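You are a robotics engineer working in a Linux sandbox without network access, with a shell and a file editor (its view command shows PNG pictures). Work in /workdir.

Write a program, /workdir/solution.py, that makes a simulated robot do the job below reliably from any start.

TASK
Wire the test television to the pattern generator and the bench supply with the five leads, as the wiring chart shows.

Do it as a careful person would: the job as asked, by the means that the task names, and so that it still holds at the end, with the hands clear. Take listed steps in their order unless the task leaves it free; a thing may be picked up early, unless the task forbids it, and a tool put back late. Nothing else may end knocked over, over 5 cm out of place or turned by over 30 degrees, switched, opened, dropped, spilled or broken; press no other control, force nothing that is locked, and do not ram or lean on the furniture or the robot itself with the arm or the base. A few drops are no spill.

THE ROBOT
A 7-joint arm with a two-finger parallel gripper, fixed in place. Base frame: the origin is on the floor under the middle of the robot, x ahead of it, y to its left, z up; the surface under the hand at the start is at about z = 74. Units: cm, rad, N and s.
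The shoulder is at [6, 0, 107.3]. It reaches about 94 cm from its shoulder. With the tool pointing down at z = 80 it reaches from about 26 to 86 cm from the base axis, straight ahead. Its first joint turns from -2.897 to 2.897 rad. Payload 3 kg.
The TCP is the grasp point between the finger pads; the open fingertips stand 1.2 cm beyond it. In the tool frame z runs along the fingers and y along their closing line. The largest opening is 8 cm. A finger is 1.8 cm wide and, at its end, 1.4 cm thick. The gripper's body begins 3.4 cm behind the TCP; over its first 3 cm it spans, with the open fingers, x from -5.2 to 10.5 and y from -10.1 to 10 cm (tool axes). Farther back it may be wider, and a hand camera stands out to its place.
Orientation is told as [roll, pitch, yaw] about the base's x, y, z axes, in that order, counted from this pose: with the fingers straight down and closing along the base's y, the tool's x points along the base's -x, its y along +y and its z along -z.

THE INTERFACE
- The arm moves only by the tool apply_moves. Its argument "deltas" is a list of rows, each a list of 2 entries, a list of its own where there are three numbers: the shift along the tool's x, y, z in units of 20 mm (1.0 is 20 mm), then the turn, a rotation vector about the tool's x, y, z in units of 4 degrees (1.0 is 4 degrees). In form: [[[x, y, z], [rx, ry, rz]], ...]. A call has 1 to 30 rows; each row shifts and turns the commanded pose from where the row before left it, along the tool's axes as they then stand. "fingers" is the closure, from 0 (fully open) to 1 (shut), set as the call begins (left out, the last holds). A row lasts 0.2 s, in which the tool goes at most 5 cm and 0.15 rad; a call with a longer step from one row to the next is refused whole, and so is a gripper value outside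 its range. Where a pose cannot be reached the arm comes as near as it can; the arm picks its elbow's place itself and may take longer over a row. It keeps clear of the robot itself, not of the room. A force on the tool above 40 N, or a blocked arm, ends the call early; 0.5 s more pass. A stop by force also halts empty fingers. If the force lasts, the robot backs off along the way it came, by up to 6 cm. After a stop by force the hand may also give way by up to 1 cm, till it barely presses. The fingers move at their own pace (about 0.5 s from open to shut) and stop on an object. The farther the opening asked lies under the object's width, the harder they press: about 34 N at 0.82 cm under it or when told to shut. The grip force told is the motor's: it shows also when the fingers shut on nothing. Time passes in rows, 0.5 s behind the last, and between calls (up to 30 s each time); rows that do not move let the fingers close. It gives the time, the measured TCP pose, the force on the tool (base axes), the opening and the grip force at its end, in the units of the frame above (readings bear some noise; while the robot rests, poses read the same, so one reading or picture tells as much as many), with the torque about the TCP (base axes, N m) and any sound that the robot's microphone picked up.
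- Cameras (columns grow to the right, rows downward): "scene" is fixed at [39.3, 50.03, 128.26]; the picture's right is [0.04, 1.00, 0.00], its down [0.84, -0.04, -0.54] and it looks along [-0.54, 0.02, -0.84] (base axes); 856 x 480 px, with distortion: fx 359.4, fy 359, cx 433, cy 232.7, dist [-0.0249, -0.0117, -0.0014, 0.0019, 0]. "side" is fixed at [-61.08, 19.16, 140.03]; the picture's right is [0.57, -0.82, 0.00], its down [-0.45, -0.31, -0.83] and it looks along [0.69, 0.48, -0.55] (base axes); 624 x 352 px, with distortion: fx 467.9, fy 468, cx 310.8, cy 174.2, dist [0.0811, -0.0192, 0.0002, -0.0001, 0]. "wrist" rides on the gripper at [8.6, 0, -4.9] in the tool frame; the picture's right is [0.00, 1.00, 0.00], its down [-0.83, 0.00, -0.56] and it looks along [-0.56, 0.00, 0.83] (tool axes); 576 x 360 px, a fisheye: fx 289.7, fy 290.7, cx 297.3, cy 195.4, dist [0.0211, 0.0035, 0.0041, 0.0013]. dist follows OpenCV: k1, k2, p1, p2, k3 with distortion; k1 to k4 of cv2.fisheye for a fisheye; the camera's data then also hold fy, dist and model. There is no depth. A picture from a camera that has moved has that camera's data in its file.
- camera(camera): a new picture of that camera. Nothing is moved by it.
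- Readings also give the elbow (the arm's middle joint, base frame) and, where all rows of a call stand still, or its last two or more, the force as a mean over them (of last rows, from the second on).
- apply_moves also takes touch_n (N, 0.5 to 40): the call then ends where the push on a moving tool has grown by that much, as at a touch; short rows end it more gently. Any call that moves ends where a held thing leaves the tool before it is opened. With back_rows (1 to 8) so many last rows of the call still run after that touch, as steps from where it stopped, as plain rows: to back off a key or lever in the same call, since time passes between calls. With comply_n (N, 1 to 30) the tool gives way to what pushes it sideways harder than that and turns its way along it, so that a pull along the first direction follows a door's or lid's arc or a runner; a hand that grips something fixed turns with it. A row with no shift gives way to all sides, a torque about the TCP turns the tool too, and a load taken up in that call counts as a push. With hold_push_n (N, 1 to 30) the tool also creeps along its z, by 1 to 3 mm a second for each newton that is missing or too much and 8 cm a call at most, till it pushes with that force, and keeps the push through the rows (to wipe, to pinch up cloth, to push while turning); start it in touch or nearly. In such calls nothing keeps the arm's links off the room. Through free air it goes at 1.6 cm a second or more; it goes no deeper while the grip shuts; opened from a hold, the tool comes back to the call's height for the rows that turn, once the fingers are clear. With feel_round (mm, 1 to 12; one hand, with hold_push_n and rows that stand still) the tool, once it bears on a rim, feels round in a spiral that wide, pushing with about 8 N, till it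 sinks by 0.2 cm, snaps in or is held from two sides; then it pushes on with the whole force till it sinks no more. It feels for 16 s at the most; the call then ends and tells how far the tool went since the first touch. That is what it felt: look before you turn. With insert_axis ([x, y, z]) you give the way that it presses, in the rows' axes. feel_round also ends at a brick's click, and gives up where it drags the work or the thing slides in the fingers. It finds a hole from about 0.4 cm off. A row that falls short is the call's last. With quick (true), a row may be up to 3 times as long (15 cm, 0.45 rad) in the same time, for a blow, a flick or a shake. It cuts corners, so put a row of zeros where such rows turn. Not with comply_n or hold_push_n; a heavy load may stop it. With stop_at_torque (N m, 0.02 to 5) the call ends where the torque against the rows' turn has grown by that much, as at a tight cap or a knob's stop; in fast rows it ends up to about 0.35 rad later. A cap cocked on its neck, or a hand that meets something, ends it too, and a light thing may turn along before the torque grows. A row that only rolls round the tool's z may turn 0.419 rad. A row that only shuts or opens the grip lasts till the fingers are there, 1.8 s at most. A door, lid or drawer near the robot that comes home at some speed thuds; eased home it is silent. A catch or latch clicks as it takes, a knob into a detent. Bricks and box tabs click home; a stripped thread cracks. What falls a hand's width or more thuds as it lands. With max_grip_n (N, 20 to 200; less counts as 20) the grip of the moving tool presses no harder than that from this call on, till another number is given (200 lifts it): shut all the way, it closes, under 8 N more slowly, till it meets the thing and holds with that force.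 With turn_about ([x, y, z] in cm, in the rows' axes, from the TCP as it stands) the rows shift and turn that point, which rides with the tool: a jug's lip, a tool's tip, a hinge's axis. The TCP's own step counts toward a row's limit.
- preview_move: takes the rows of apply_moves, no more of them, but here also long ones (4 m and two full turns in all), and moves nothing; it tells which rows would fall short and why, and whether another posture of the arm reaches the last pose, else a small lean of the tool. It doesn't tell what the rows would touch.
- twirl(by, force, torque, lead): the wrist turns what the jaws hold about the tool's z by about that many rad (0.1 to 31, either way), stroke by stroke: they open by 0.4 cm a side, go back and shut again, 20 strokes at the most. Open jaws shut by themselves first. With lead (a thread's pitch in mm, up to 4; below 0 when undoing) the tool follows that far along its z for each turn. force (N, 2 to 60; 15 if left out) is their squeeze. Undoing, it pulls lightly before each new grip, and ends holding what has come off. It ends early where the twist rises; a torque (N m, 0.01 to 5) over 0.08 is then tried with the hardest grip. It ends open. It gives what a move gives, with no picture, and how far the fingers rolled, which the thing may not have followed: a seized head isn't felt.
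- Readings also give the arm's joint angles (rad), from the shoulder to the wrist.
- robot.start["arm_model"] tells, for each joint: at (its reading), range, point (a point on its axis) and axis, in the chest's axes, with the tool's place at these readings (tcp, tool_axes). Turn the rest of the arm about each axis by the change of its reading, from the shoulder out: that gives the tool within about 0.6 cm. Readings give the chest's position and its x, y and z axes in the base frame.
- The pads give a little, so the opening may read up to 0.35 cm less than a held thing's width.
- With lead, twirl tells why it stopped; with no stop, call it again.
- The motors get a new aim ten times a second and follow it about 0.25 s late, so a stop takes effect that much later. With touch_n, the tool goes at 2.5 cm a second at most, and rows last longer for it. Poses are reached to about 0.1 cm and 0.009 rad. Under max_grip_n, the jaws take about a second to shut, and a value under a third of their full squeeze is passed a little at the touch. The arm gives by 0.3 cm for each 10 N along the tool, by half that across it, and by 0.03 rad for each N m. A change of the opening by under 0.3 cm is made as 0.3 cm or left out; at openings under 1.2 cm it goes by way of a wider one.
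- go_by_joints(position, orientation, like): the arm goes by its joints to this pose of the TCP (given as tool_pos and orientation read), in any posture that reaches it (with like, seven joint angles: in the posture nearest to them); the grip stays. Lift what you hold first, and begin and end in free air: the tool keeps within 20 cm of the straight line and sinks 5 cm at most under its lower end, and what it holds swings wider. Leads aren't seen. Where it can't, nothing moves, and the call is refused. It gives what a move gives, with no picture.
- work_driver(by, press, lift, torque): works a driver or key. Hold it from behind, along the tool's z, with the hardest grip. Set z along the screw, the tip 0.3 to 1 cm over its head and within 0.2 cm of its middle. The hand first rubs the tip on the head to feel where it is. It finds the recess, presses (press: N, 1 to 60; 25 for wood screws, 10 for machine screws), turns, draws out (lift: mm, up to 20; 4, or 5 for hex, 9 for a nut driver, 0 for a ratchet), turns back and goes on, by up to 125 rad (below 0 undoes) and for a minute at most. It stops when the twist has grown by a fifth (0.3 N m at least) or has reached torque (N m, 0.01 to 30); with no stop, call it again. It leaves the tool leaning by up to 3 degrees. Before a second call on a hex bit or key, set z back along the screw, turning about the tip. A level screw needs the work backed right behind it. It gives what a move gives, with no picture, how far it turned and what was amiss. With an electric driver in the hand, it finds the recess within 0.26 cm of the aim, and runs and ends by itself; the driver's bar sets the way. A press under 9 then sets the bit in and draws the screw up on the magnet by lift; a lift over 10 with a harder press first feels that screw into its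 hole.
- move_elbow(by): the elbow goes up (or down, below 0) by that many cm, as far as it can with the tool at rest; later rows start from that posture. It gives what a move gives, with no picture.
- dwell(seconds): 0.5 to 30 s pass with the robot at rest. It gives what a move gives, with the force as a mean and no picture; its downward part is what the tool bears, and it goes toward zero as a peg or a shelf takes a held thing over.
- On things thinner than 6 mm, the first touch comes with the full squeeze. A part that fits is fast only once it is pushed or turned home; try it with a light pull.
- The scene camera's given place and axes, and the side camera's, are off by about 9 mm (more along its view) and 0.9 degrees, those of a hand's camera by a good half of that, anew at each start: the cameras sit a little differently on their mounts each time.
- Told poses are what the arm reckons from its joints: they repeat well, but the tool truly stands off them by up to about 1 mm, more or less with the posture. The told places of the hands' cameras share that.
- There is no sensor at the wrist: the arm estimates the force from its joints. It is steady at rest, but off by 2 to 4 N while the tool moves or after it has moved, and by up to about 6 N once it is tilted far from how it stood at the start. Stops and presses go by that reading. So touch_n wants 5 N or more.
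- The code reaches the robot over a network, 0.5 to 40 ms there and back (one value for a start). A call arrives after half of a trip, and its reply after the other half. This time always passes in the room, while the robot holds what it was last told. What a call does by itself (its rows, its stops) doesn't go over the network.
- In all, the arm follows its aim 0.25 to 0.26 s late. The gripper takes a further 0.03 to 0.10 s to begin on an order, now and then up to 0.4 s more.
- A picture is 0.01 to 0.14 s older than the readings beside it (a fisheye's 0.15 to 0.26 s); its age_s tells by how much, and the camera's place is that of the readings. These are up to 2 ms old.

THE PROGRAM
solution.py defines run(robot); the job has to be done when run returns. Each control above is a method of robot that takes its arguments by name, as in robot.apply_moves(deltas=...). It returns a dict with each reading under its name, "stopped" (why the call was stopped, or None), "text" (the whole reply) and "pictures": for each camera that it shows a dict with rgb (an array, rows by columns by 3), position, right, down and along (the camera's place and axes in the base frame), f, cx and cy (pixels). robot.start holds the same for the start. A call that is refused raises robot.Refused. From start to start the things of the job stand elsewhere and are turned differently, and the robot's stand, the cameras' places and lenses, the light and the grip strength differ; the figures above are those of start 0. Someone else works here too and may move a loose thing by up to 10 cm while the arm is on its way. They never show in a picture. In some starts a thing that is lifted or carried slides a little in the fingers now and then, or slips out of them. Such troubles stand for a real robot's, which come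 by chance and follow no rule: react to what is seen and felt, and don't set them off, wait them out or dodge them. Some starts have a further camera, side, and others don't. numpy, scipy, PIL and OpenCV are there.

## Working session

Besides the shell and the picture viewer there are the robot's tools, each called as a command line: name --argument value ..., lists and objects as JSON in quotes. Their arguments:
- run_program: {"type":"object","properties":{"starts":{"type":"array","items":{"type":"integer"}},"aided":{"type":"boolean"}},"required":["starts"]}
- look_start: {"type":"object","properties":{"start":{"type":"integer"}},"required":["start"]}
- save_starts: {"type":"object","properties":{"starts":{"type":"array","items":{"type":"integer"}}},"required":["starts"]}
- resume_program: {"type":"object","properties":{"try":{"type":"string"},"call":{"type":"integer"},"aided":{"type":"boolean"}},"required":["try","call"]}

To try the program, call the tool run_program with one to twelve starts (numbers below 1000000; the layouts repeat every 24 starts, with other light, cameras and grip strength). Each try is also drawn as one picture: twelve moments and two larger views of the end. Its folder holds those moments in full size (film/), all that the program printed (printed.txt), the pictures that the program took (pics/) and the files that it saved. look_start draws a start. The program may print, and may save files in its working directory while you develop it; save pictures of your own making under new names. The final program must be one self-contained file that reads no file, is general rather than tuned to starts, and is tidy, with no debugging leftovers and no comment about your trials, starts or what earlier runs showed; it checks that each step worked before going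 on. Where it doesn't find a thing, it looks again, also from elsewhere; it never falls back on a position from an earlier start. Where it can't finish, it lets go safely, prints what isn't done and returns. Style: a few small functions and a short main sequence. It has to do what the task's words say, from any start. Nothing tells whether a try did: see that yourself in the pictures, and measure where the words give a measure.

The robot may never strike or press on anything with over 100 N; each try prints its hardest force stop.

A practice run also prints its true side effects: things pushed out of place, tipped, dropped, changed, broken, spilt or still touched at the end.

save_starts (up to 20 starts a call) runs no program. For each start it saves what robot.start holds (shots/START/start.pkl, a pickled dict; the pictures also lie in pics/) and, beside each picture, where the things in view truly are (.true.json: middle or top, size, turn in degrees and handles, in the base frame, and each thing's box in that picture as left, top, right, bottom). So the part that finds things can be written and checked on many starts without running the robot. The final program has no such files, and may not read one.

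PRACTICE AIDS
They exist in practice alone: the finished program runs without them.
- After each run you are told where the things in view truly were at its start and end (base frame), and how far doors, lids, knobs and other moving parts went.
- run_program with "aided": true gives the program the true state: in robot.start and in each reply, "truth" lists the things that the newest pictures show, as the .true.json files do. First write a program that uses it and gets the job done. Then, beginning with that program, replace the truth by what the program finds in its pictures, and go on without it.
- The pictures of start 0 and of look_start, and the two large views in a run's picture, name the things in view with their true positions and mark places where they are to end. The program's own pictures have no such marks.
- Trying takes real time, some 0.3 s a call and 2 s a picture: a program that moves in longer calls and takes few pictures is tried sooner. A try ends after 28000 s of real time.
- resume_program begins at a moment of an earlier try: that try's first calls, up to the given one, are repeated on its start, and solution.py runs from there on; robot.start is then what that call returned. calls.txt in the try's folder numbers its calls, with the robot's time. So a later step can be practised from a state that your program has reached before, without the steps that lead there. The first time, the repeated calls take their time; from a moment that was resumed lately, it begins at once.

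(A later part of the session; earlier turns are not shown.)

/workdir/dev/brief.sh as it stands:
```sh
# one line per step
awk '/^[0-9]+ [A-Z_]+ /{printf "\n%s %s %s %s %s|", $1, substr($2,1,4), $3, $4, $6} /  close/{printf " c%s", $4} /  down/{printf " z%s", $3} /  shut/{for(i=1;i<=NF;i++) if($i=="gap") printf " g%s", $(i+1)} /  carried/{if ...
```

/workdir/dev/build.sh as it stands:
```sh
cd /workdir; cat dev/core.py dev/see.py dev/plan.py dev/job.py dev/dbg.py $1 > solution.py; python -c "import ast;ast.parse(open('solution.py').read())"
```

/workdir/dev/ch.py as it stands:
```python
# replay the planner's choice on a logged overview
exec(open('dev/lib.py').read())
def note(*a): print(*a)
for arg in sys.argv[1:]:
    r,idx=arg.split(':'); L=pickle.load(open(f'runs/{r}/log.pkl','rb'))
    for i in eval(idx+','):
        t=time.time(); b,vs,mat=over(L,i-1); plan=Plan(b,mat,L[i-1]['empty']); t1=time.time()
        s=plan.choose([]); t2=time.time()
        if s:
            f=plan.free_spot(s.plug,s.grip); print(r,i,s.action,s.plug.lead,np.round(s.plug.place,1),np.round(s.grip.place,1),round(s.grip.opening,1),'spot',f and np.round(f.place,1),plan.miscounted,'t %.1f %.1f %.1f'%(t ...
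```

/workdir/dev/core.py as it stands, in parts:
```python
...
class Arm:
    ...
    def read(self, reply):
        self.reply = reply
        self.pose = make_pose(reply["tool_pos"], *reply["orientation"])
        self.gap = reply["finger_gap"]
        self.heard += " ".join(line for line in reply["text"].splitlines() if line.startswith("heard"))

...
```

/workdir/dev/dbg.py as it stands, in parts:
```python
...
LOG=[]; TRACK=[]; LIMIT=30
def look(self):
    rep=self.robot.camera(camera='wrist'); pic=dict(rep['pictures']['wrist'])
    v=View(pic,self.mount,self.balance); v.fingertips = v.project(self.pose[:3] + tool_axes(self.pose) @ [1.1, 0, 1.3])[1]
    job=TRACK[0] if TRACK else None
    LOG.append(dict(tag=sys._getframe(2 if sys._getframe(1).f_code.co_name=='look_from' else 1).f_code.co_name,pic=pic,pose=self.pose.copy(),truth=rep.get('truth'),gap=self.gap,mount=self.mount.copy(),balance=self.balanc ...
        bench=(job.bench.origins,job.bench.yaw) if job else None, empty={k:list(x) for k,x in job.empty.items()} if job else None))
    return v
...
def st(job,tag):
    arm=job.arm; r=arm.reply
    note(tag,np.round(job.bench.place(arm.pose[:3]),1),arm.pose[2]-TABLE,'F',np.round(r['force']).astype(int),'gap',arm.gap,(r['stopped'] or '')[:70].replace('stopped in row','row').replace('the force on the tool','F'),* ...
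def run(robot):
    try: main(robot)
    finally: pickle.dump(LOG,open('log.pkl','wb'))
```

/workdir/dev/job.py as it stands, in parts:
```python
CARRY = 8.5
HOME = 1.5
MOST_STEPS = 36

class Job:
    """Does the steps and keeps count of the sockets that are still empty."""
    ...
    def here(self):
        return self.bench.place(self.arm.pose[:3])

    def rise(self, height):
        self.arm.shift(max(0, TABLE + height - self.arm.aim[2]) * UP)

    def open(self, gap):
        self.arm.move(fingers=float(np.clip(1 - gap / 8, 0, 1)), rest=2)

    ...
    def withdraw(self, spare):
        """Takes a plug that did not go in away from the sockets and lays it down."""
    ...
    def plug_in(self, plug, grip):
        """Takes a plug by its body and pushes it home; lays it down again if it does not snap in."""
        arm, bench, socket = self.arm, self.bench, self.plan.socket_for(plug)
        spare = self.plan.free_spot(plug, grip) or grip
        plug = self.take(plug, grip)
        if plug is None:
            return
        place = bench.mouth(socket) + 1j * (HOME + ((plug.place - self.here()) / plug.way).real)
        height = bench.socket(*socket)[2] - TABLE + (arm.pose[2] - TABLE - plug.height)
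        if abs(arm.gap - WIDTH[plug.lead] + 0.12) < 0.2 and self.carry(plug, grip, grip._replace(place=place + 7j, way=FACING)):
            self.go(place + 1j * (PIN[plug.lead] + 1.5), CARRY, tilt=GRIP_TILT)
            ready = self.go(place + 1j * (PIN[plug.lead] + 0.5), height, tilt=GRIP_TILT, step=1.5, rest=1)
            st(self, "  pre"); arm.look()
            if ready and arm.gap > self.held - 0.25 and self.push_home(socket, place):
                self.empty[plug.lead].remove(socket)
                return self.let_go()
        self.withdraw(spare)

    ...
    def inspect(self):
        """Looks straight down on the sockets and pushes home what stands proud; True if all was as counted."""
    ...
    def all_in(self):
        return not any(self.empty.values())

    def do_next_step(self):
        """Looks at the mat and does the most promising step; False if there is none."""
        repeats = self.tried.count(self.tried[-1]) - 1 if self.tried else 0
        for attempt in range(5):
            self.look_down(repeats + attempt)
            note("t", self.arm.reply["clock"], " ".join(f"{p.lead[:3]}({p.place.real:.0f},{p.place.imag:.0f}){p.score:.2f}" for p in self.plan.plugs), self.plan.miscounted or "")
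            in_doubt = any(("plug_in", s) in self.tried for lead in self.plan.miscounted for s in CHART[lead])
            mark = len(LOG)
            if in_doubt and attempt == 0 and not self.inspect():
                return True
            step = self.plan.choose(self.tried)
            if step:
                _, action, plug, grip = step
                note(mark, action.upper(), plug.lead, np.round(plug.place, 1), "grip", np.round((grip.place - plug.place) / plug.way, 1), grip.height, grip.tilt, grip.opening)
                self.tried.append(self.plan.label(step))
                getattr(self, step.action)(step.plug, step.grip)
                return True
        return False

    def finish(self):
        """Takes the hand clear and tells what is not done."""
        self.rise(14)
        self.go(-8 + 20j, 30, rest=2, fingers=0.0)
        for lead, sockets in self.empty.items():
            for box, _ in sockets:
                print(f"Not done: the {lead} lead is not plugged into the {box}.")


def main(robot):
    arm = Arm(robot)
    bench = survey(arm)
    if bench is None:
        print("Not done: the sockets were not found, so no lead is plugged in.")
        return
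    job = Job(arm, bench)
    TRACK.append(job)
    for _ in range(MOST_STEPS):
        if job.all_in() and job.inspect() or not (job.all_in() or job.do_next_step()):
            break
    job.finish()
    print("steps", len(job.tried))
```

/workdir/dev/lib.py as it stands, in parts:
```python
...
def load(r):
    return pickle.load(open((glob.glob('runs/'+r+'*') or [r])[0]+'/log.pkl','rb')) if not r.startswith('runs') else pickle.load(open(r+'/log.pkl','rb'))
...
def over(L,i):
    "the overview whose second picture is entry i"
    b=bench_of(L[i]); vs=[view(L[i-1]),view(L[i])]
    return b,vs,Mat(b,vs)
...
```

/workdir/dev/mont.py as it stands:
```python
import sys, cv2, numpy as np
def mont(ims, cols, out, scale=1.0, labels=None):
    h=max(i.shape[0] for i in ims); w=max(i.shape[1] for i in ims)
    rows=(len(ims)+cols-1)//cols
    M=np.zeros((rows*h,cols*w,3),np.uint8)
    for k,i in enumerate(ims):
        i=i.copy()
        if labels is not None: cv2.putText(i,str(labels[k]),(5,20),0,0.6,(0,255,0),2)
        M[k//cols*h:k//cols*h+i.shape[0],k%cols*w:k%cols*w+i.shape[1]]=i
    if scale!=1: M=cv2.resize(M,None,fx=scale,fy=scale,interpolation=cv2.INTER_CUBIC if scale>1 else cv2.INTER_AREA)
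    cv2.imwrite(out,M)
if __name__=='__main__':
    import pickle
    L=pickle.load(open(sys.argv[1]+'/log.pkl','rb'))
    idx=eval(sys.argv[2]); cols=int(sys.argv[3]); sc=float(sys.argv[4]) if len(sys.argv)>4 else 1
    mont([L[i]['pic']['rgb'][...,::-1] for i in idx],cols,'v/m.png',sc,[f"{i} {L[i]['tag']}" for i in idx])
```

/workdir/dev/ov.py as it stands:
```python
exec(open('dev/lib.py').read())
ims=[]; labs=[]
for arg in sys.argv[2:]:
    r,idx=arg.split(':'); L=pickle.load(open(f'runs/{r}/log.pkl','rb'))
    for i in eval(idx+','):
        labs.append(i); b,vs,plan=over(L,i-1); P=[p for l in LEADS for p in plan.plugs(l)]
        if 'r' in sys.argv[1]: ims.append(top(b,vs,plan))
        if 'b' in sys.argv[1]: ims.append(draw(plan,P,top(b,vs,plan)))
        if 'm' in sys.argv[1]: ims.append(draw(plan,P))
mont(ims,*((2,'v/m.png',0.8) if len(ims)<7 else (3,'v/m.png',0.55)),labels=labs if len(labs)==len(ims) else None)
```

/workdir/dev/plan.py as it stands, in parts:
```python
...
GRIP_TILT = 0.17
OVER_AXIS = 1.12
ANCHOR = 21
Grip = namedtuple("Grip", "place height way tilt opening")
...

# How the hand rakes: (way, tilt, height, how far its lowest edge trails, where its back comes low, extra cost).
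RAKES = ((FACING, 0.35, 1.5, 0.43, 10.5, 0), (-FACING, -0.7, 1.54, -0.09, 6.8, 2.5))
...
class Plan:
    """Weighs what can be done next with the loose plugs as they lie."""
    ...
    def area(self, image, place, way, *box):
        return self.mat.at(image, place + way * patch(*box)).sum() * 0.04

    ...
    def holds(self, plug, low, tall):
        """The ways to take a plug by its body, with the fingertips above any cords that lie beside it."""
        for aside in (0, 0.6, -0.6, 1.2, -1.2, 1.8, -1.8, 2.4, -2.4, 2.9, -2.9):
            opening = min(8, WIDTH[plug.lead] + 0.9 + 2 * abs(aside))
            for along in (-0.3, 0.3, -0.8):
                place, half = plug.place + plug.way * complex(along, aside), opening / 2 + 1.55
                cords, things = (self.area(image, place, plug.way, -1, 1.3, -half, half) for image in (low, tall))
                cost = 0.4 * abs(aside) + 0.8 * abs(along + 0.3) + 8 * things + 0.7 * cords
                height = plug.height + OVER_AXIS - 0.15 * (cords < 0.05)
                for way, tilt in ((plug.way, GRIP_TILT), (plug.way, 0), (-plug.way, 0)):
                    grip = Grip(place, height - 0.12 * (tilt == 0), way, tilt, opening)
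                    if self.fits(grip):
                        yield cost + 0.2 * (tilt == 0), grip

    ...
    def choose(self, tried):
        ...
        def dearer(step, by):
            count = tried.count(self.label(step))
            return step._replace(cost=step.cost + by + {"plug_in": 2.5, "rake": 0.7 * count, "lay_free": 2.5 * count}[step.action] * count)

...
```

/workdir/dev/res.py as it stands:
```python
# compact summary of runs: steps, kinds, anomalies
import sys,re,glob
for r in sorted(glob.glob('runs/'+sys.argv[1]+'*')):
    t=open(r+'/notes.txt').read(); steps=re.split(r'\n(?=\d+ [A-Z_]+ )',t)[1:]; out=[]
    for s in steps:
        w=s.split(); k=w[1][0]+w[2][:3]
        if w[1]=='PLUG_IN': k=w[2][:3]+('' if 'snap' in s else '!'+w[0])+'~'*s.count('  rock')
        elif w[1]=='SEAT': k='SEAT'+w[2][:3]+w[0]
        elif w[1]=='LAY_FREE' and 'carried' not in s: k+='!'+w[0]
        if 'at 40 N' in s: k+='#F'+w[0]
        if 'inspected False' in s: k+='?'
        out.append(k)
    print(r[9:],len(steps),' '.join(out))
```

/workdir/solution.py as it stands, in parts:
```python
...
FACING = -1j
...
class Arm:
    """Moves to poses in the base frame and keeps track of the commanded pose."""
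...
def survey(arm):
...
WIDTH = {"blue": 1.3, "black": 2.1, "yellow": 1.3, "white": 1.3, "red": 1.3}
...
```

View /workdir/v/m.png

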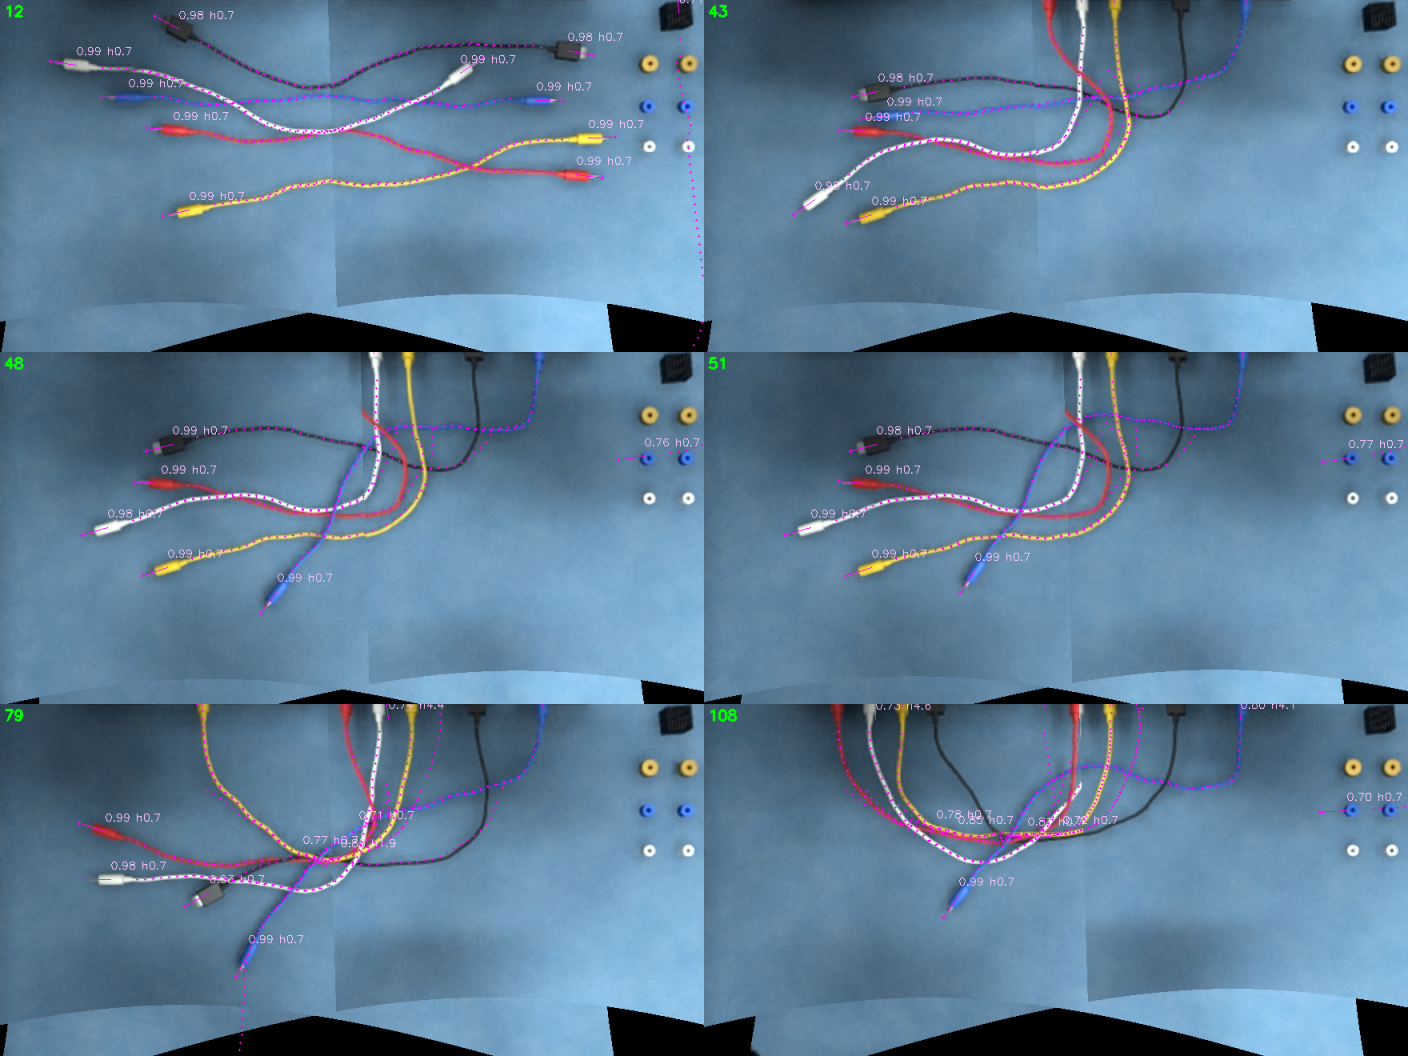

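```bash
cd /workdir && grep -A7 -E "^(43|48|103|108|113) LAY" runs/014_start28/notes.txt | grep -E "LAY|target|carried" | cut -c1-150; cat > /tmp/q.py <<'E'
exec(open('dev/lib.py').read())
L=pickle.load(open('runs/014_start28/log.pkl','rb'))
for i in (48,51,103,108,113):
    b,vs,mat=over(L,i-1); plan=Plan(b,mat,L[i-1]['empty'])
    p=[p for p in plan.plugs if p.lead=='blue'][0]
    pose=b.pose(p.place,1.7,p.way,0.17)
    print(i,np.round(p.place,1),np.degrees(np.angle(p.way*-1)).round(),np.degrees(pose[5]-np.arctan2(pose[1],pose[0])).round(), np.round(p.cord[ANCHOR],1))
E
python /tmp/q.py; python - <<'E'
import pickle
d=pickle.load(open('/workdir/shots/0/start.pkl','rb'))
for j in d['arm_model']['joints'] if 'joints' in d['arm_model'] else d['arm_model'].items(): print(j)
E
```

```text
43 LAY_FREE blue (-25.8+14.9j) grip (-4.3-0j) 1.33 0 1.4
  target (-9.5+26.6j) 152.12
  carried (-9.4+26.6j) 8.43 F [ 1  1 -1] gap 0.26 
45 LAY_FREE white (-34.7+25.5j) grip (-0.3+0j) 1.62 0.17 2.2
48 LAY_FREE blue (-13.9+30.3j) grip (-0.3-0j) 1.65 0 2.2
  target (-13.8+26.8j) -34.38
  carried (-13.7+26.8j) 8.49 F [ 0  1 -1] gap 1.14 
103 LAY_FREE blue (-15.9+29.2j) grip (-0.3+0j) 1.65 0 2.2
  target (-15.8+23.8j) -34.38
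  carried (-15.9+23.7j) 8.38 F [ 1  1 -1] gap 1.14 
108 LAY_FREE blue (-16.7+24.4j) grip (-0.3+0j) 1.65 0 2.2
  target (-12.8+22.8j) -34.38
  carried (-12.9+22.7j) 8.47 F [ 2  0 -1] gap 1.14 
113 LAY_FREE blue (-13.4+23.4j) grip (-0.3-0j) 1.65 0 2.2
  target (-14.8+25.8j) -34.38
  carried (-15.1+25.8j) 8.56 F [0 1 0] gap 1.17 
48 (-13.9+30.3j) -53.0 -120.0 (-0.8+10.4j)
51 (-14.7+27.8j) -56.0 -124.0 (-0.8+8.4j)
103 (-15.9+29.2j) -79.0 216.0 (-1.5+11.2j)
108 (-16.7+24.4j) -55.0 -121.0 (0.1+8.1j)
113 (-13.4+23.4j) -65.0 224.0 (0.4+5j)
('at', [1.26659, -0.61418, 0.02042, 2.61311, 0.01292, 1.14302, 1.27758])
('range', [[-2.86234, 2.86234], [-1.72788, 1.72788], [-2.86234, 2.86234], [0.10472, 3.03687], [-2.86234, 2.86234], [-0.57596, 3.12414], [-3.64774, 2.07694]])
('point', [[6.0, 0.0, 0.0], [6.0, 0.0, 0.0], [0.54, -17.38, 25.82], [2.4, -10.89, 30.58], [13.38, 25.86, 22.14], [13.38, 25.86, 22.14], [15.92, 34.28, 11.43]])
('axis', [[0.0, 0.0, 1.0], [-0.9541, 0.2996, 0.0], [-0.1727, -0.5498, 0.8172], [-0.9589, 0.2837, -0.0117], [0.2627, 0.8709, -0.4152], [-0.9574, 0.2888, 0.0], [-0.0001, -0.0004, -1.0]])
('slides', [False, False, False, False, False, False, False])
('tcp', [15.92, 34.28, 1.43])
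('tool_axes', [[-1.0, -0.0003, 0.0001], [-0.0003, 1.0, -0.0004], [-0.0001, -0.0004, -1.0]])
```

```bash
cd /workdir && sh dev/brief.sh runs/014_start42 | cut -c1-110 | tail -12; python dev/ov.py b 014_start42:56,59,62,65,71,77
```

```text
52 PLUG red (-31.5+17.2j) (-0.3+0j)| c0.98 z1.57 g1.18 SNAP (-0.01-0.17j)
56 LAY_ black (24.9+11j) (-0.3-0j)| c0.95 z1.68 g2.01
59 LAY_ black (16.4+23.1j) (-0.3+0j)| c0.93 z1.46 g2.01
62 LAY_ black (14.7+25.5j) (-0.3+0j)| c0.93 z1.4 g2.01
65 PLUG white (13.6+11.6j) (0.3+0j)| c0.94 z2.52
68 LAY_ black (13.4+28.3j) (-0.3+0j)| c0.9 z1.69 g2.01
71 PLUG white (13.5+11.6j) (0.3+0j)| c0.95 z2.24
74 LAY_ white (13.8+11.5j) (0.3-0j)| c0.93 z2.14
77 LAY_ blue (12.3+13.6j) (-4.3+0.1j)| z1.76 g0.23
79 PLUG white (13+11.6j) (-0.3+0j)| c0.97 z1.39 g1.14 (-0.11+0.31j) SNAP (-0.12-0.24j)
83 PLUG blue (17.2+16.9j) (-0.3+0j)| c0.99 z1.47 g1.14 SNAP (-0.13-0.12j)
89 PLUG black (18.1+27.2j) (-0.3+0j)| c0.93 z1.49 g2.01 SNAP (-0.12-0.1j)
```

View /workdir/v/m.png

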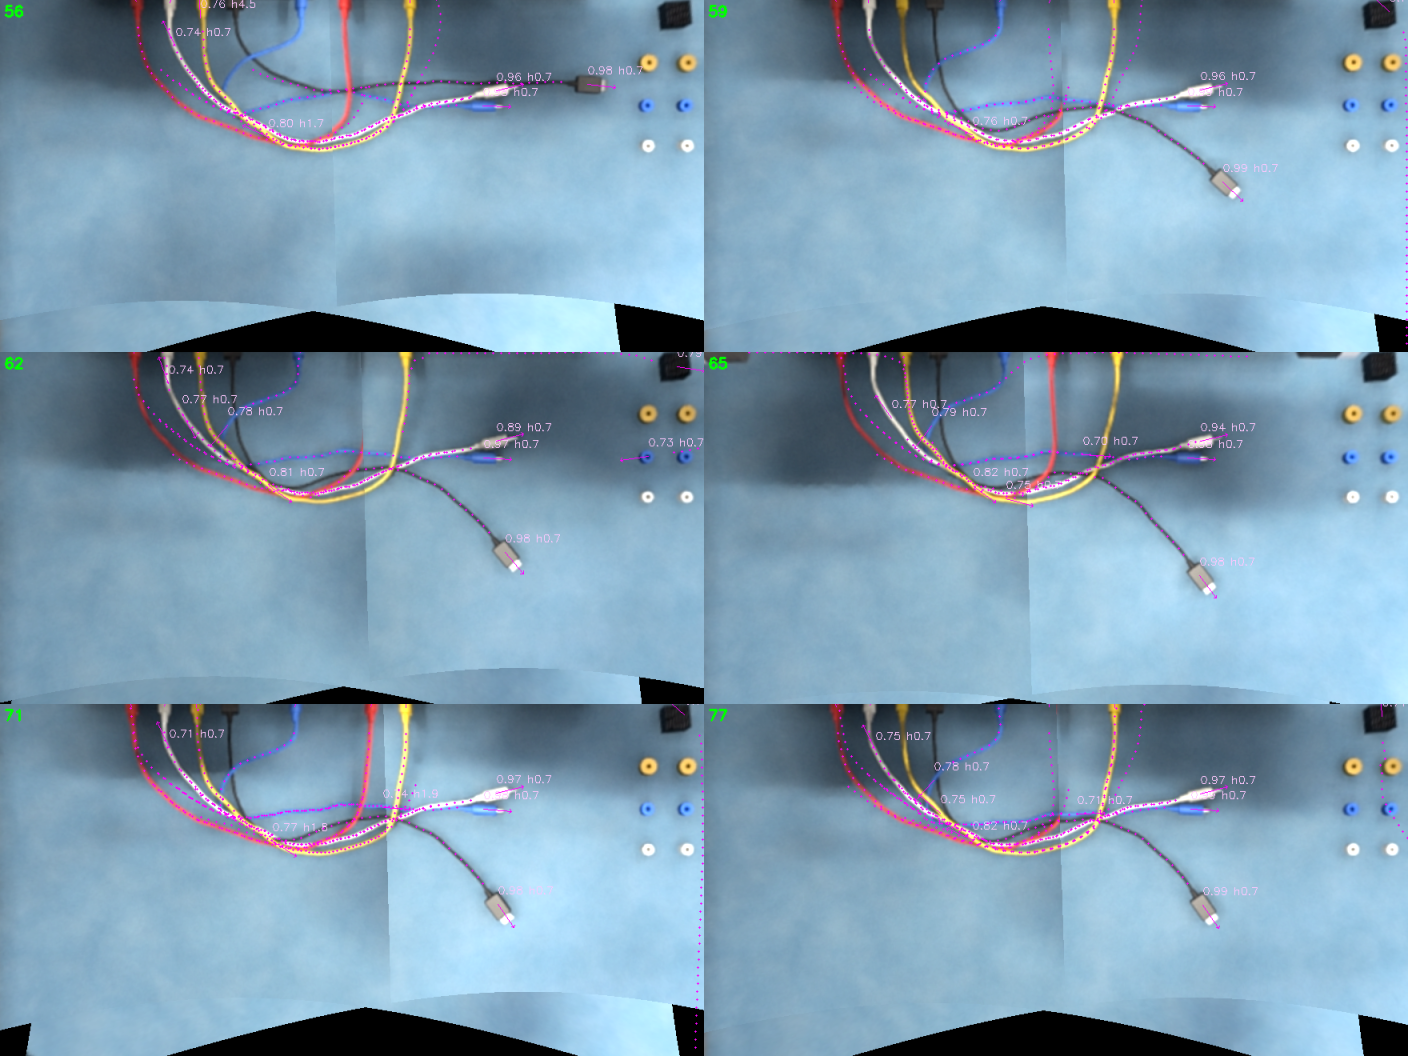

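```bash
cd /workdir && cp -r dev dev_014 && python - <<'E'
import re
def sub(f,a,b):
    t=open(f).read(); assert t.count(a)==1,(f,a,t.count(a)); open(f,'w').write(t.replace(a,b))
P='dev/plan.py'; J='dev/job.py'
sub(P,'''        for aside in (0, 0.6, -0.6, 1.2, -1.2, 1.8, -1.8, 2.4, -2.4, 2.9, -2.9):
            opening = min(8, WIDTH[plug.lead] + 0.9 + 2 * abs(aside))
            for along in (-0.3, 0.3, -0.8):
                place, half = plug.place + plug.way * complex(along, aside), opening / 2 + 1.55
                cords, things = (self.area(image, place, plug.way, -1, 1.3, -half, half) for image in (low, tall))
                cost = 0.4 * abs(aside) + 0.8 * abs(along + 0.3) + 8 * things + 0.7 * cords
                height = plug.height + OVER_AXIS - 0.15 * (cords < 0.05)
                for way, tilt in ((plug.way, GRIP_TILT), (plug.way, 0), (-plug.way, 0)):
''','''        for aside, skew in OFFSETS:
            opening = min(8, WIDTH[plug.lead] + 0.9 + 2 * abs(aside) + 3 * abs(skew))
            axis = plug.way * np.exp(1j * skew)
            for along in (-0.3, 0.3, -0.8):
                place, half = plug.place + plug.way * complex(along, aside), opening / 2 + 1.55
                cords, things = (self.area(image, place, axis, -1, 1.3, -half, half) for image in (low, tall))
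                cost = 0.4 * abs(aside) + SKEW * abs(skew) + 0.8 * abs(along + 0.3) + 8 * things + 0.7 * cords
                height = plug.height + OVER_AXIS - 0.15 * (cords < 0.05)
                for way, tilt in ((axis, GRIP_TILT), (axis, 0), (-axis, 0)):
''')
sub(P,'''# How the hand rakes:''','''# How far aside and askew the open fingers may stand from a plug; they draw it in and straighten it as they shut.
OFFSETS = [(0.58 * k, 0) for k in range(-5, 6)] + [(0, skew) for skew in (0.25, -0.25, 0.45, -0.45)]
SKEW = 5

# How the hand rakes:''')
sub(P,'"lay_free": 2.5 * count','"lay_free": 4 * count')
sub(J,'MOST_STEPS = 36','MOST_STEPS = 60')
sub(J,'''    def finish(self):
        """Takes the hand clear and tells what is not done."""
        self.rise(14)
''','''    def wire(self):
        """Goes on till a look at the sockets shows every plug home, or nothing is left to try."""
        for _ in range(MOST_STEPS):
            if self.all_in():
                if self.inspect():
                    return
            elif not self.do_next_step():
                return

    def finish(self):
        """Lays down what is still held, takes the hand clear and tells what is not done."""
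        if self.arm.reply["finger_force"] > 10 and self.arm.gap > 0.1:
            self.withdraw(Grip(self.here().real + 22j, CARRY, FACING, GRIP_TILT, 0))
        self.rise(14)
''')
t=open(J).read()
t=t[:t.index('def main(robot):')]+'''def run(robot):
    arm = Arm(robot)
    bench = survey(arm)
    if bench is None:
        print("Not done: the sockets were not found, so no lead is plugged in.")
        return
    job = Job(arm, bench)
    TRACK.append(job)  #D
    try:
        job.wire()
    except robot.Refused as reason:
        print("Stopped, as a move was refused:", reason)
        arm.aim = arm.pose
    job.finish()
    print("steps", len(job.tried))  #D
'''
t=t.replace('st(self, "  pre"); arm.look()','st(self, "  pre"); arm.look()  #D').replace('mark = len(LOG)','mark = len(LOG)  #D').replace('_, action, plug, grip = step\n','_, action, plug, grip = step  #D\n')
open(J,'w').write(t)
sub('dev/dbg.py','def run(robot):','main=run\ndef run(robot):')
open('dev/final.py','w').write('''import re,ast
t="".join(open(f"/workdir/dev/{n}.py").read() for n in ("core","see","plan","job"))
keep=[l for l in t.split("\\n") if not (l.rstrip().endswith("#D") or re.match(r"\\s*(note|st)\\(",l))]
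t="\\n".join(keep); ast.parse(t); assert not re.search(r"\\b(note|st|LOG|TRACK)\\b",t)
open("/workdir/solution.py","w").write(t); print(len(keep),"lines")
''')
E
echo 'SKEW=-8' > dev/skew.py; python dev/final.py && sh dev/build.sh dev/skew.py && sed -i 's/^E$//' dev/skew.py; python dev/ch.py 014_start28:48,103,108,113,128
```

```text
967 lines
  options plug-yel-28:1.0 plug-blu-14:1.9 lay_-whi-35:4.0 plug-bla-27:4.3 lay_-bla-27:8.0 lay_-red-28:9.5 plug-red-28:31.1 plug-whi-35:40.5
014_start28 48 plug_in yellow (-27.6+27.3j) (-27.3+27.2j) 2.2 spot (-24.8+28.9j) set() t 1.0 0.2 0.1
  options lay_-blu-16:4.6
014_start28 103 lay_free blue (-15.9+29.2j) (-15.8+28.9j) 2.2 spot (-15.8+23.8j) {'yellow'} t 1.2 0.0 0.1
  options plug-blu-17:1.4 lay_-blu-17:45.3
014_start28 108 plug_in blue (-16.7+24.4j) (-16.5+24.2j) 3.0 spot (-12.8+22.8j) {'yellow'} t 1.4 0.0 0.1
  options plug-blu-13:3.3 lay_-blu-13:5.0
014_start28 113 plug_in blue (-13.4+23.4j) (-13.3+23.1j) 3.6 spot (-14.8+25.8j) {'yellow'} t 1.1 0.0 0.1
  options plug-blu-14:3.8 lay_-blu-14:5.8
014_start28 128 plug_in blue (-13.8+23.9j) (-13.7+23.6j) 3.6 spot (-13.8+26.8j) set() t 1.2 0.0 0.1
```

run_program --starts '[26,43]'

```text
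start 26: the program ran to its end; ended at 747 s after 421 calls; force stops 1, the hardest at 40 N; side effects: none; picture: runs/015_start26/film.png
truly, at the start (base frame, cm): blue power lead middle [51.9, 39.8, 74.3]; blue power plug middle [33.2, 57.1, 74.6], turned 47.0 degrees; blue power plug middle [70.7, 22.6, 74.6], turned -133.0 degrees; black digital lead middle [60.6, 41.9, 74.3]; black digital plug middle [42.6, 59.8, 74.6], turned 45.0 degrees; black digital plug middle [78.7, 24.0, 74.6], turned -135.0 degrees; yellow video lead middle [42.3, 38.2, 74.4]; yellow video plug middle [22.5, 54.1, 74.6], turned 58.0 degrees; yellow video plug middle [58.7, 18.7, 74.6], turned -138.0 degrees; white audio lead middle [64.7, 33.2, 74.3]; white audio plug middle [47.1, 52.0, 74.6], turned 43.0 degrees; white audio plug middle [82.4, 14.6, 74.6], turned -137.0 degrees; red audio lead middle [47.4, 31.0, 74.3]; red audio plug middle [40.6, 53.7, 74.6], turned -12.0 degrees; red audio plug middle [63.7, 11.7, 74.6], turned -137.0 degrees
truly, at the end (base frame, cm): blue power lead middle [51.6, 42.1, 76.1]; blue power plug middle [47.6, 60.8, 78.5], turned -44.0 degrees; blue power plug middle [69.4, 39.1, 78.5], turned -45.0 degrees; black digital lead middle [56.8, 36.7, 75.8]; black digital plug middle [52.9, 55.5, 78.5], turned -45.0 degrees; black digital plug middle [74.6, 33.8, 78.5], turned -44.0 degrees; yellow video lead middle [59.2, 32.7, 76.4]; yellow video plug middle [58.3, 50.5, 78.5], turned -45.0 degrees; yellow video plug middle [77.4, 31.4, 78.5], turned -45.0 degrees; white audio lead middle [61.1, 31.5, 76.4]; white audio plug middle [60.9, 47.9, 78.5], turned 134.0 degrees; white audio plug middle [80.0, 28.8, 78.5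], turned 135.0 degrees; red audio lead middle [63.9, 29.1, 75.7]; red audio plug middle [63.5, 45.3, 78.5], turned -45.0 degrees; red audio plug middle [82.6, 26.2, 78.5], turned -45.0 degrees
steps 20

start 43: the program ran to its end; ended at 718 s after 426 calls; force stops 0; side effects: none; picture: runs/015_start43/film.png
truly, at the start (base frame, cm): blue power lead middle [52.2, 40.3, 74.3]; blue power plug middle [33.5, 57.7, 74.6], turned 47.0 degrees; blue power plug middle [71.0, 23.2, 74.6], turned -133.0 degrees; black digital lead middle [58.3, 44.4, 74.3]; black digital plug middle [41.2, 63.2, 74.6], turned 42.0 degrees; black digital plug middle [75.4, 25.5, 74.6], turned -138.0 degrees; yellow video lead middle [45.7, 29.1, 74.3]; yellow video plug middle [25.5, 45.0, 74.6], turned 52.0 degrees; yellow video plug middle [65.9, 13.2, 74.6], turned -128.0 degrees; white audio lead middle [65.7, 32.7, 74.3]; white audio plug middle [48.6, 51.9, 74.6], turned 42.0 degrees; white audio plug middle [83.0, 13.7, 74.6], turned -138.0 degrees; red audio lead middle [52.7, 33.1, 74.3]; red audio plug middle [33.4, 50.1, 74.6], turned 49.0 degrees; red audio plug middle [72.2, 16.4, 74.6], turned -131.0 degrees; white spacer middle [25.9, 58.5, 74.6], turned 135.0 degrees
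truly, at the end (base frame, cm): blue power lead middle [50.7, 42.1, 76.0]; blue power plug middle [47.6, 60.8, 78.5], turned -44.0 degrees; blue power plug middle [69.3, 39.1, 78.5], turned -46.0 degrees; black digital lead middle [56.5, 36.6, 76.0]; black digital plug middle [52.9, 55.5, 78.5], turned -44.0 degrees; black digital plug middle [74.6, 33.8, 78.5], turned -45.0 degrees; yellow video lead middle [59.8, 32.1, 76.2]; yellow video plug middle [58.3, 50.5, 78.5], turned -45.0 degrees; yellow video plug middle [77.3, 31.4, 78.5], turned -45.0 degrees; white audio lead middle [61.8, 30.3, 76.1]; white audio plug middle [60.9, 47.9, 78.5], turned 135.0 degrees; white audio plug middle [80.0, 28.8, 78.5], turned 135.0 degrees; red audio lead middle [64.1, 28.1, 76.2]; red audio plug middle [63.5, 45.2, 78.5], turned -45.0 degrees; red audio plug middle [82.6, 26.2, 78.5], turned -45.0 degrees
steps 22
```

```bash
cd /workdir; python dev/res.py 015; grep -B8 -A3 "at 40 N" runs/015_start26/notes.txt | cut -c1-170; grep -A12 "^23 PLUG" runs/014_start40/notes.txt | cut -c1-170; cat runs/015_start26/calls.txt | head -5 | cut -c1-200
```

```text
start26 20 Lred Lyel Rwhi Rbla Lwhi Lblu Rbla Rbla yel bla red blu yel whi whi~ Rbla red blu bla!73~~~#F73 bla
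start43 22 Lred Rwhi Lblu Rbla Lwhi Lbla bla Lred Lwhi Rbla whi red red Lblu Lblu Rbla whi yel blu bla~ yel blu
  more (11.3+1.1j) 5.48 F [-3 -5  3] gap 2.01 row 8: F changed by as much as was aske
  short (0.16+0.04j)
  rock 0.08
  feel (11.2+1.2j) 5.46 F [0 0 0] gap 2.01 row 5: it sank and bears again, or is held from two sides; 
  short (0.14+0.07j)
  more (11.2+1.2j) 5.46 F [-2 -4  2] gap 2.01 row 10: F changed by as much as was ask
  short (0.13+0.07j)
  rock -0.08
  feel (11.2+1.2j) 5.5 F [ 0 -4 -1] gap 2.01 row 5: F passed its limit at 40 N (the 
  short (0.14+0.06j)
  more (11.2+1.2j) 5.5 F [-1 -3  0] gap 2.01 row 8: F changed by as much as was aske
  short (0.14+0.07j)
23 PLUG_IN yellow (23.8+25.9j) grip (-0.3+0j) 1.62 0.17 2.2
  close (0.26+0.1j) 0.03 0.99
  down (23.4+25.6j) 1.57 F [0 1 0] gap 2.26 
  shut (23.4+25.6j) 1.57 F [0 0 0] gap 1.18 
  carried (3.6+8.7j) 8.48 F [0 1 0] gap 1.18 
  pre (3.5+3.7j) 5.48 F [-1  1 -1] gap 1.18 
  feel (3.7+2.7j) 5.0 F [-1  0 -1] gap 1.17 row 5: F passed its limit at 40 N (the 
  short (-0.03+0.83j)
  rock 0.08
  feel (3.8+2.6j) 5.05 F [-1  0  0] gap 1.18 row 5: it sank and bears again, or is held from two sides; 
  short (0.08+0.71j)
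  rock -0.08
  feel (3.7+2.5j) 5.32 F [-13   2   3] gap 1.18 
1 2.5 s apply_moves
2 2.6 s camera
3 5.7 s apply_moves
4 7.2 s apply_moves
5 7.2 s camera
```

```bash
cd /workdir && grep -A24 "^73 PLUG" runs/015_start26/notes.txt | cut -c1-150; grep -A26 "^23 PLUG" runs/014_start40/notes.txt | tail -14| cut -c1-150; cat dev/pre.py; python dev/pre.py 015_start26:73
```

```text
73 PLUG_IN black (21.5+11.4j) grip (0.3-0j) 1.62 0.17 4.35
  close (0.02-0.29j) -0.88 0.97
  down (21.9+11.4j) 1.7 F [0 0 0] gap 4.37 
  shut (21.9+11.4j) 1.72 F [ 0 -1  0] gap 2.01 
  carried (11.2+8.1j) 8.57 F [-1  0 -1] gap 2.01 
  pre (11.1+2.5j) 5.55 F [-1  0  0] gap 2.01 
  feel (11.3+1.2j) 5.48 F [-1 -2  0] gap 2.01 row 5: it sank and bears again, or is held from two sides; 
  short (0.15+0.05j)
  more (11.3+1.1j) 5.48 F [-3 -5  3] gap 2.01 row 8: F changed by as much as was aske
  short (0.16+0.04j)
  rock 0.08
  feel (11.2+1.2j) 5.46 F [0 0 0] gap 2.01 row 5: it sank and bears again, or is held from two sides; 
  short (0.14+0.07j)
  more (11.2+1.2j) 5.46 F [-2 -4  2] gap 2.01 row 10: F changed by as much as was ask
  short (0.13+0.07j)
  rock -0.08
  feel (11.2+1.2j) 5.5 F [ 0 -4 -1] gap 2.01 row 5: F passed its limit at 40 N (the 
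  short (0.14+0.06j)
  more (11.2+1.2j) 5.5 F [-1 -3  0] gap 2.01 row 8: F changed by as much as was aske
  short (0.14+0.07j)
  rock 0.16
  feel (11.3+1.3j) 5.41 F [ 2  0 -1] gap 2.01 row 5: it sank and bears again, or is held from two sides; 
  short (0.2+0.17j)
  more (11.3+1.3j) 5.41 F [-1 -4  2] gap 2.01 row 9: F changed by as much as was aske
  short (0.21+0.16j)
  short (-0.02+0.59j)
  more (3.7+2j) 5.26 F [-2  0  0] gap 1.18 row 11: F passed its limit at 40 N (the heard: snap
  short (-0.02+0.09j)
t 243.0 blu(23,14)0.99 bla(24,9)0.99 bla(-26,9)0.96 yel(-29,24)0.99 whi(8,10)0.99 whi(-43,11)0.99 red(18,19)0.99 red(-33,18)0.99 
  options rake-bla-26:1.9 lay_-blu23:4.0 lay_-whi-43:4.0 lay_-bla24:7.3 rake-bla24:7.8 plug-whi8:8.5 plug-bla-26:11.9 lay_-whi8:12.2
27 RAKE black (-26.4+8.9j) grip (-4.4+1.3j) 1.5 0.35 2.99
  down (-22.1+7.2j) 1.75 F [-1  2  2] gap 0.0 row 4: F changed by as much as was aske
  raked (-22.1+10.2j) 1.76 F [0 1 1] gap 0.0 
t 262.5 blu(23,14)0.99 bla(-26,11)0.99 bla(25,9)0.99 yel(-29,24)0.99 whi(8,10)0.98 whi(-42,11)0.99 red(18,19)0.99 red(-33,18)0.99 
  options plug-bla-26:4.4 lay_-blu23:6.1 rake-bla25:7.9 lay_-bla-26:8.1 lay_-bla25:9.1 plug-whi8:9.3 lay_-whi8:13.0 plug-blu23:18.0
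29 PLUG_IN black (-26.3+10.6j) grip (-0.3+0j) 1.77 0.17 3.0
  close (-0.06+0.07j) 0.52 0.89
  down (-26+10.7j) 1.81 F [0 0 0] gap 3.04 
  shut (-26+10.7j) 1.81 F [0 0 0] gap 2.0 
exec(open('dev/lib.py').read())
ims=[];labs=[]
for arg in sys.argv[1:]:
    r,idx=arg.split(':'); L=pickle.load(open(f'runs/{r}/log.pkl','rb'))
    for i in eval(idx+','):
        e=L[i]; ims.append(cv2.resize(np.uint8(np.clip(e['pic']['rgb'][130:360,200:400,::-1]*1.5,0,255)),None,fx=1.6,fy=1.6,interpolation=cv2.INTER_CUBIC)); labs.append(f"{r[-2:]}:{i}")
        if e['truth']:
            b=bench_of(e); p=b.place(e['pose'][:3]); t=min(truth(e,b),key=lambda t:abs(t[1]-p)+abs(t[2]-4.5))
            print(r,i,e['tag'],t[0],'rel',np.round(t[1]-p,2),'h',round(t[2],2),'dir',round(np.degrees(np.angle(t[3])),0),'tilt',t[4],'gap',e['gap'])
mont(ims,5,'v/m.png',1,labs)
```

```bash
cd /workdir && python dev/pre.py 015_start26:74,78 2>&1 | tail -1; python - <<'E'
import pickle
L=pickle.load(open('/workdir/runs/015_start26/log.pkl','rb'))
print([(i,e['tag']) for i,e in enumerate(L)][70:])
E
grep -A9 "^7[789] PLUG\|^8. PLUG" runs/015_start26/notes.txt | cut -c1-150
```

```text
[(70, 'plug_in'), (71, 'look_down'), (72, 'look_down'), (73, 'check_plug'), (74, 'plug_in'), (75, 'look_down'), (76, 'look_down'), (77, 'check_plug'), (78, 'plug_in'), (79, 'inspect'), (80, 'inspect')]
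77 PLUG_IN black (15.9+22.6j) grip (-0.3-0j) 1.62 0.17 4.35
  close (-0.16-0.18j) 1.11 0.96
  down (15.8+22.2j) 1.66 F [-1  0  1] gap 4.41 
  shut (15.8+22.2j) 1.67 F [-1  0  1] gap 2.01 
  carried (11.1+8.7j) 8.51 F [ 0  0 -1] gap 2.01 
  pre (11.2+3.2j) 5.36 F [-2 -2 -2] gap 2.01 
  feel (11.2+2.3j) 5.42 F [-4 -3  0] gap 2.01 row 5: it sank and bears again, or is held from two sides;  heard: snap
  short (0.13+0.4j)
   likeness blue 0.93 0.2
   likeness blue 0.98 0.1
```

View /workdir/v/m.png

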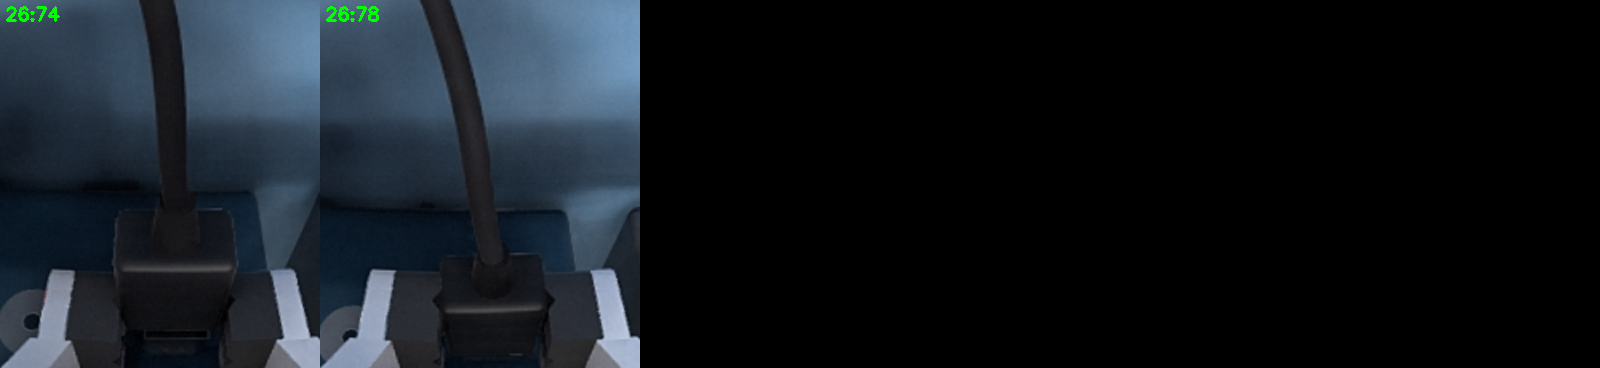

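```bash
cd /workdir && sed -i 's/for along in (-0.3, 0.3, -0.8):/for along in (-0.3, 0, -0.8):/; s/SKEW \* abs(skew)/5 * abs(skew)/; /^SKEW = 5/d' dev/plan.py && sh dev/build.sh && grep -n "along in\|abs(skew)" solution.py | cut -c1-150
```

```text
597:            opening = min(8, WIDTH[plug.lead] + 0.9 + 2 * abs(aside) + 3 * abs(skew))
599:            for along in (-0.3, 0, -0.8):
602:                cost = 0.4 * abs(aside) + 5 * abs(skew) + 0.8 * abs(along + 0.3) + 8 * things + 0.7 * cords
611:        for k, point, along in self.stretches(plug, 12):
620:        edges = [(0.2 * k, point) for k, point, along in self.stretches(plug, 38) if abs(along.real) > 0.6 and point.imag < 12]
622:            edges += [(2.5 + along, plug.place + along * plug.way - 0.5j * (WIDTH[plug.lead] - 0.8)) for along in (-0.4, 0.5, 1.4)]
```

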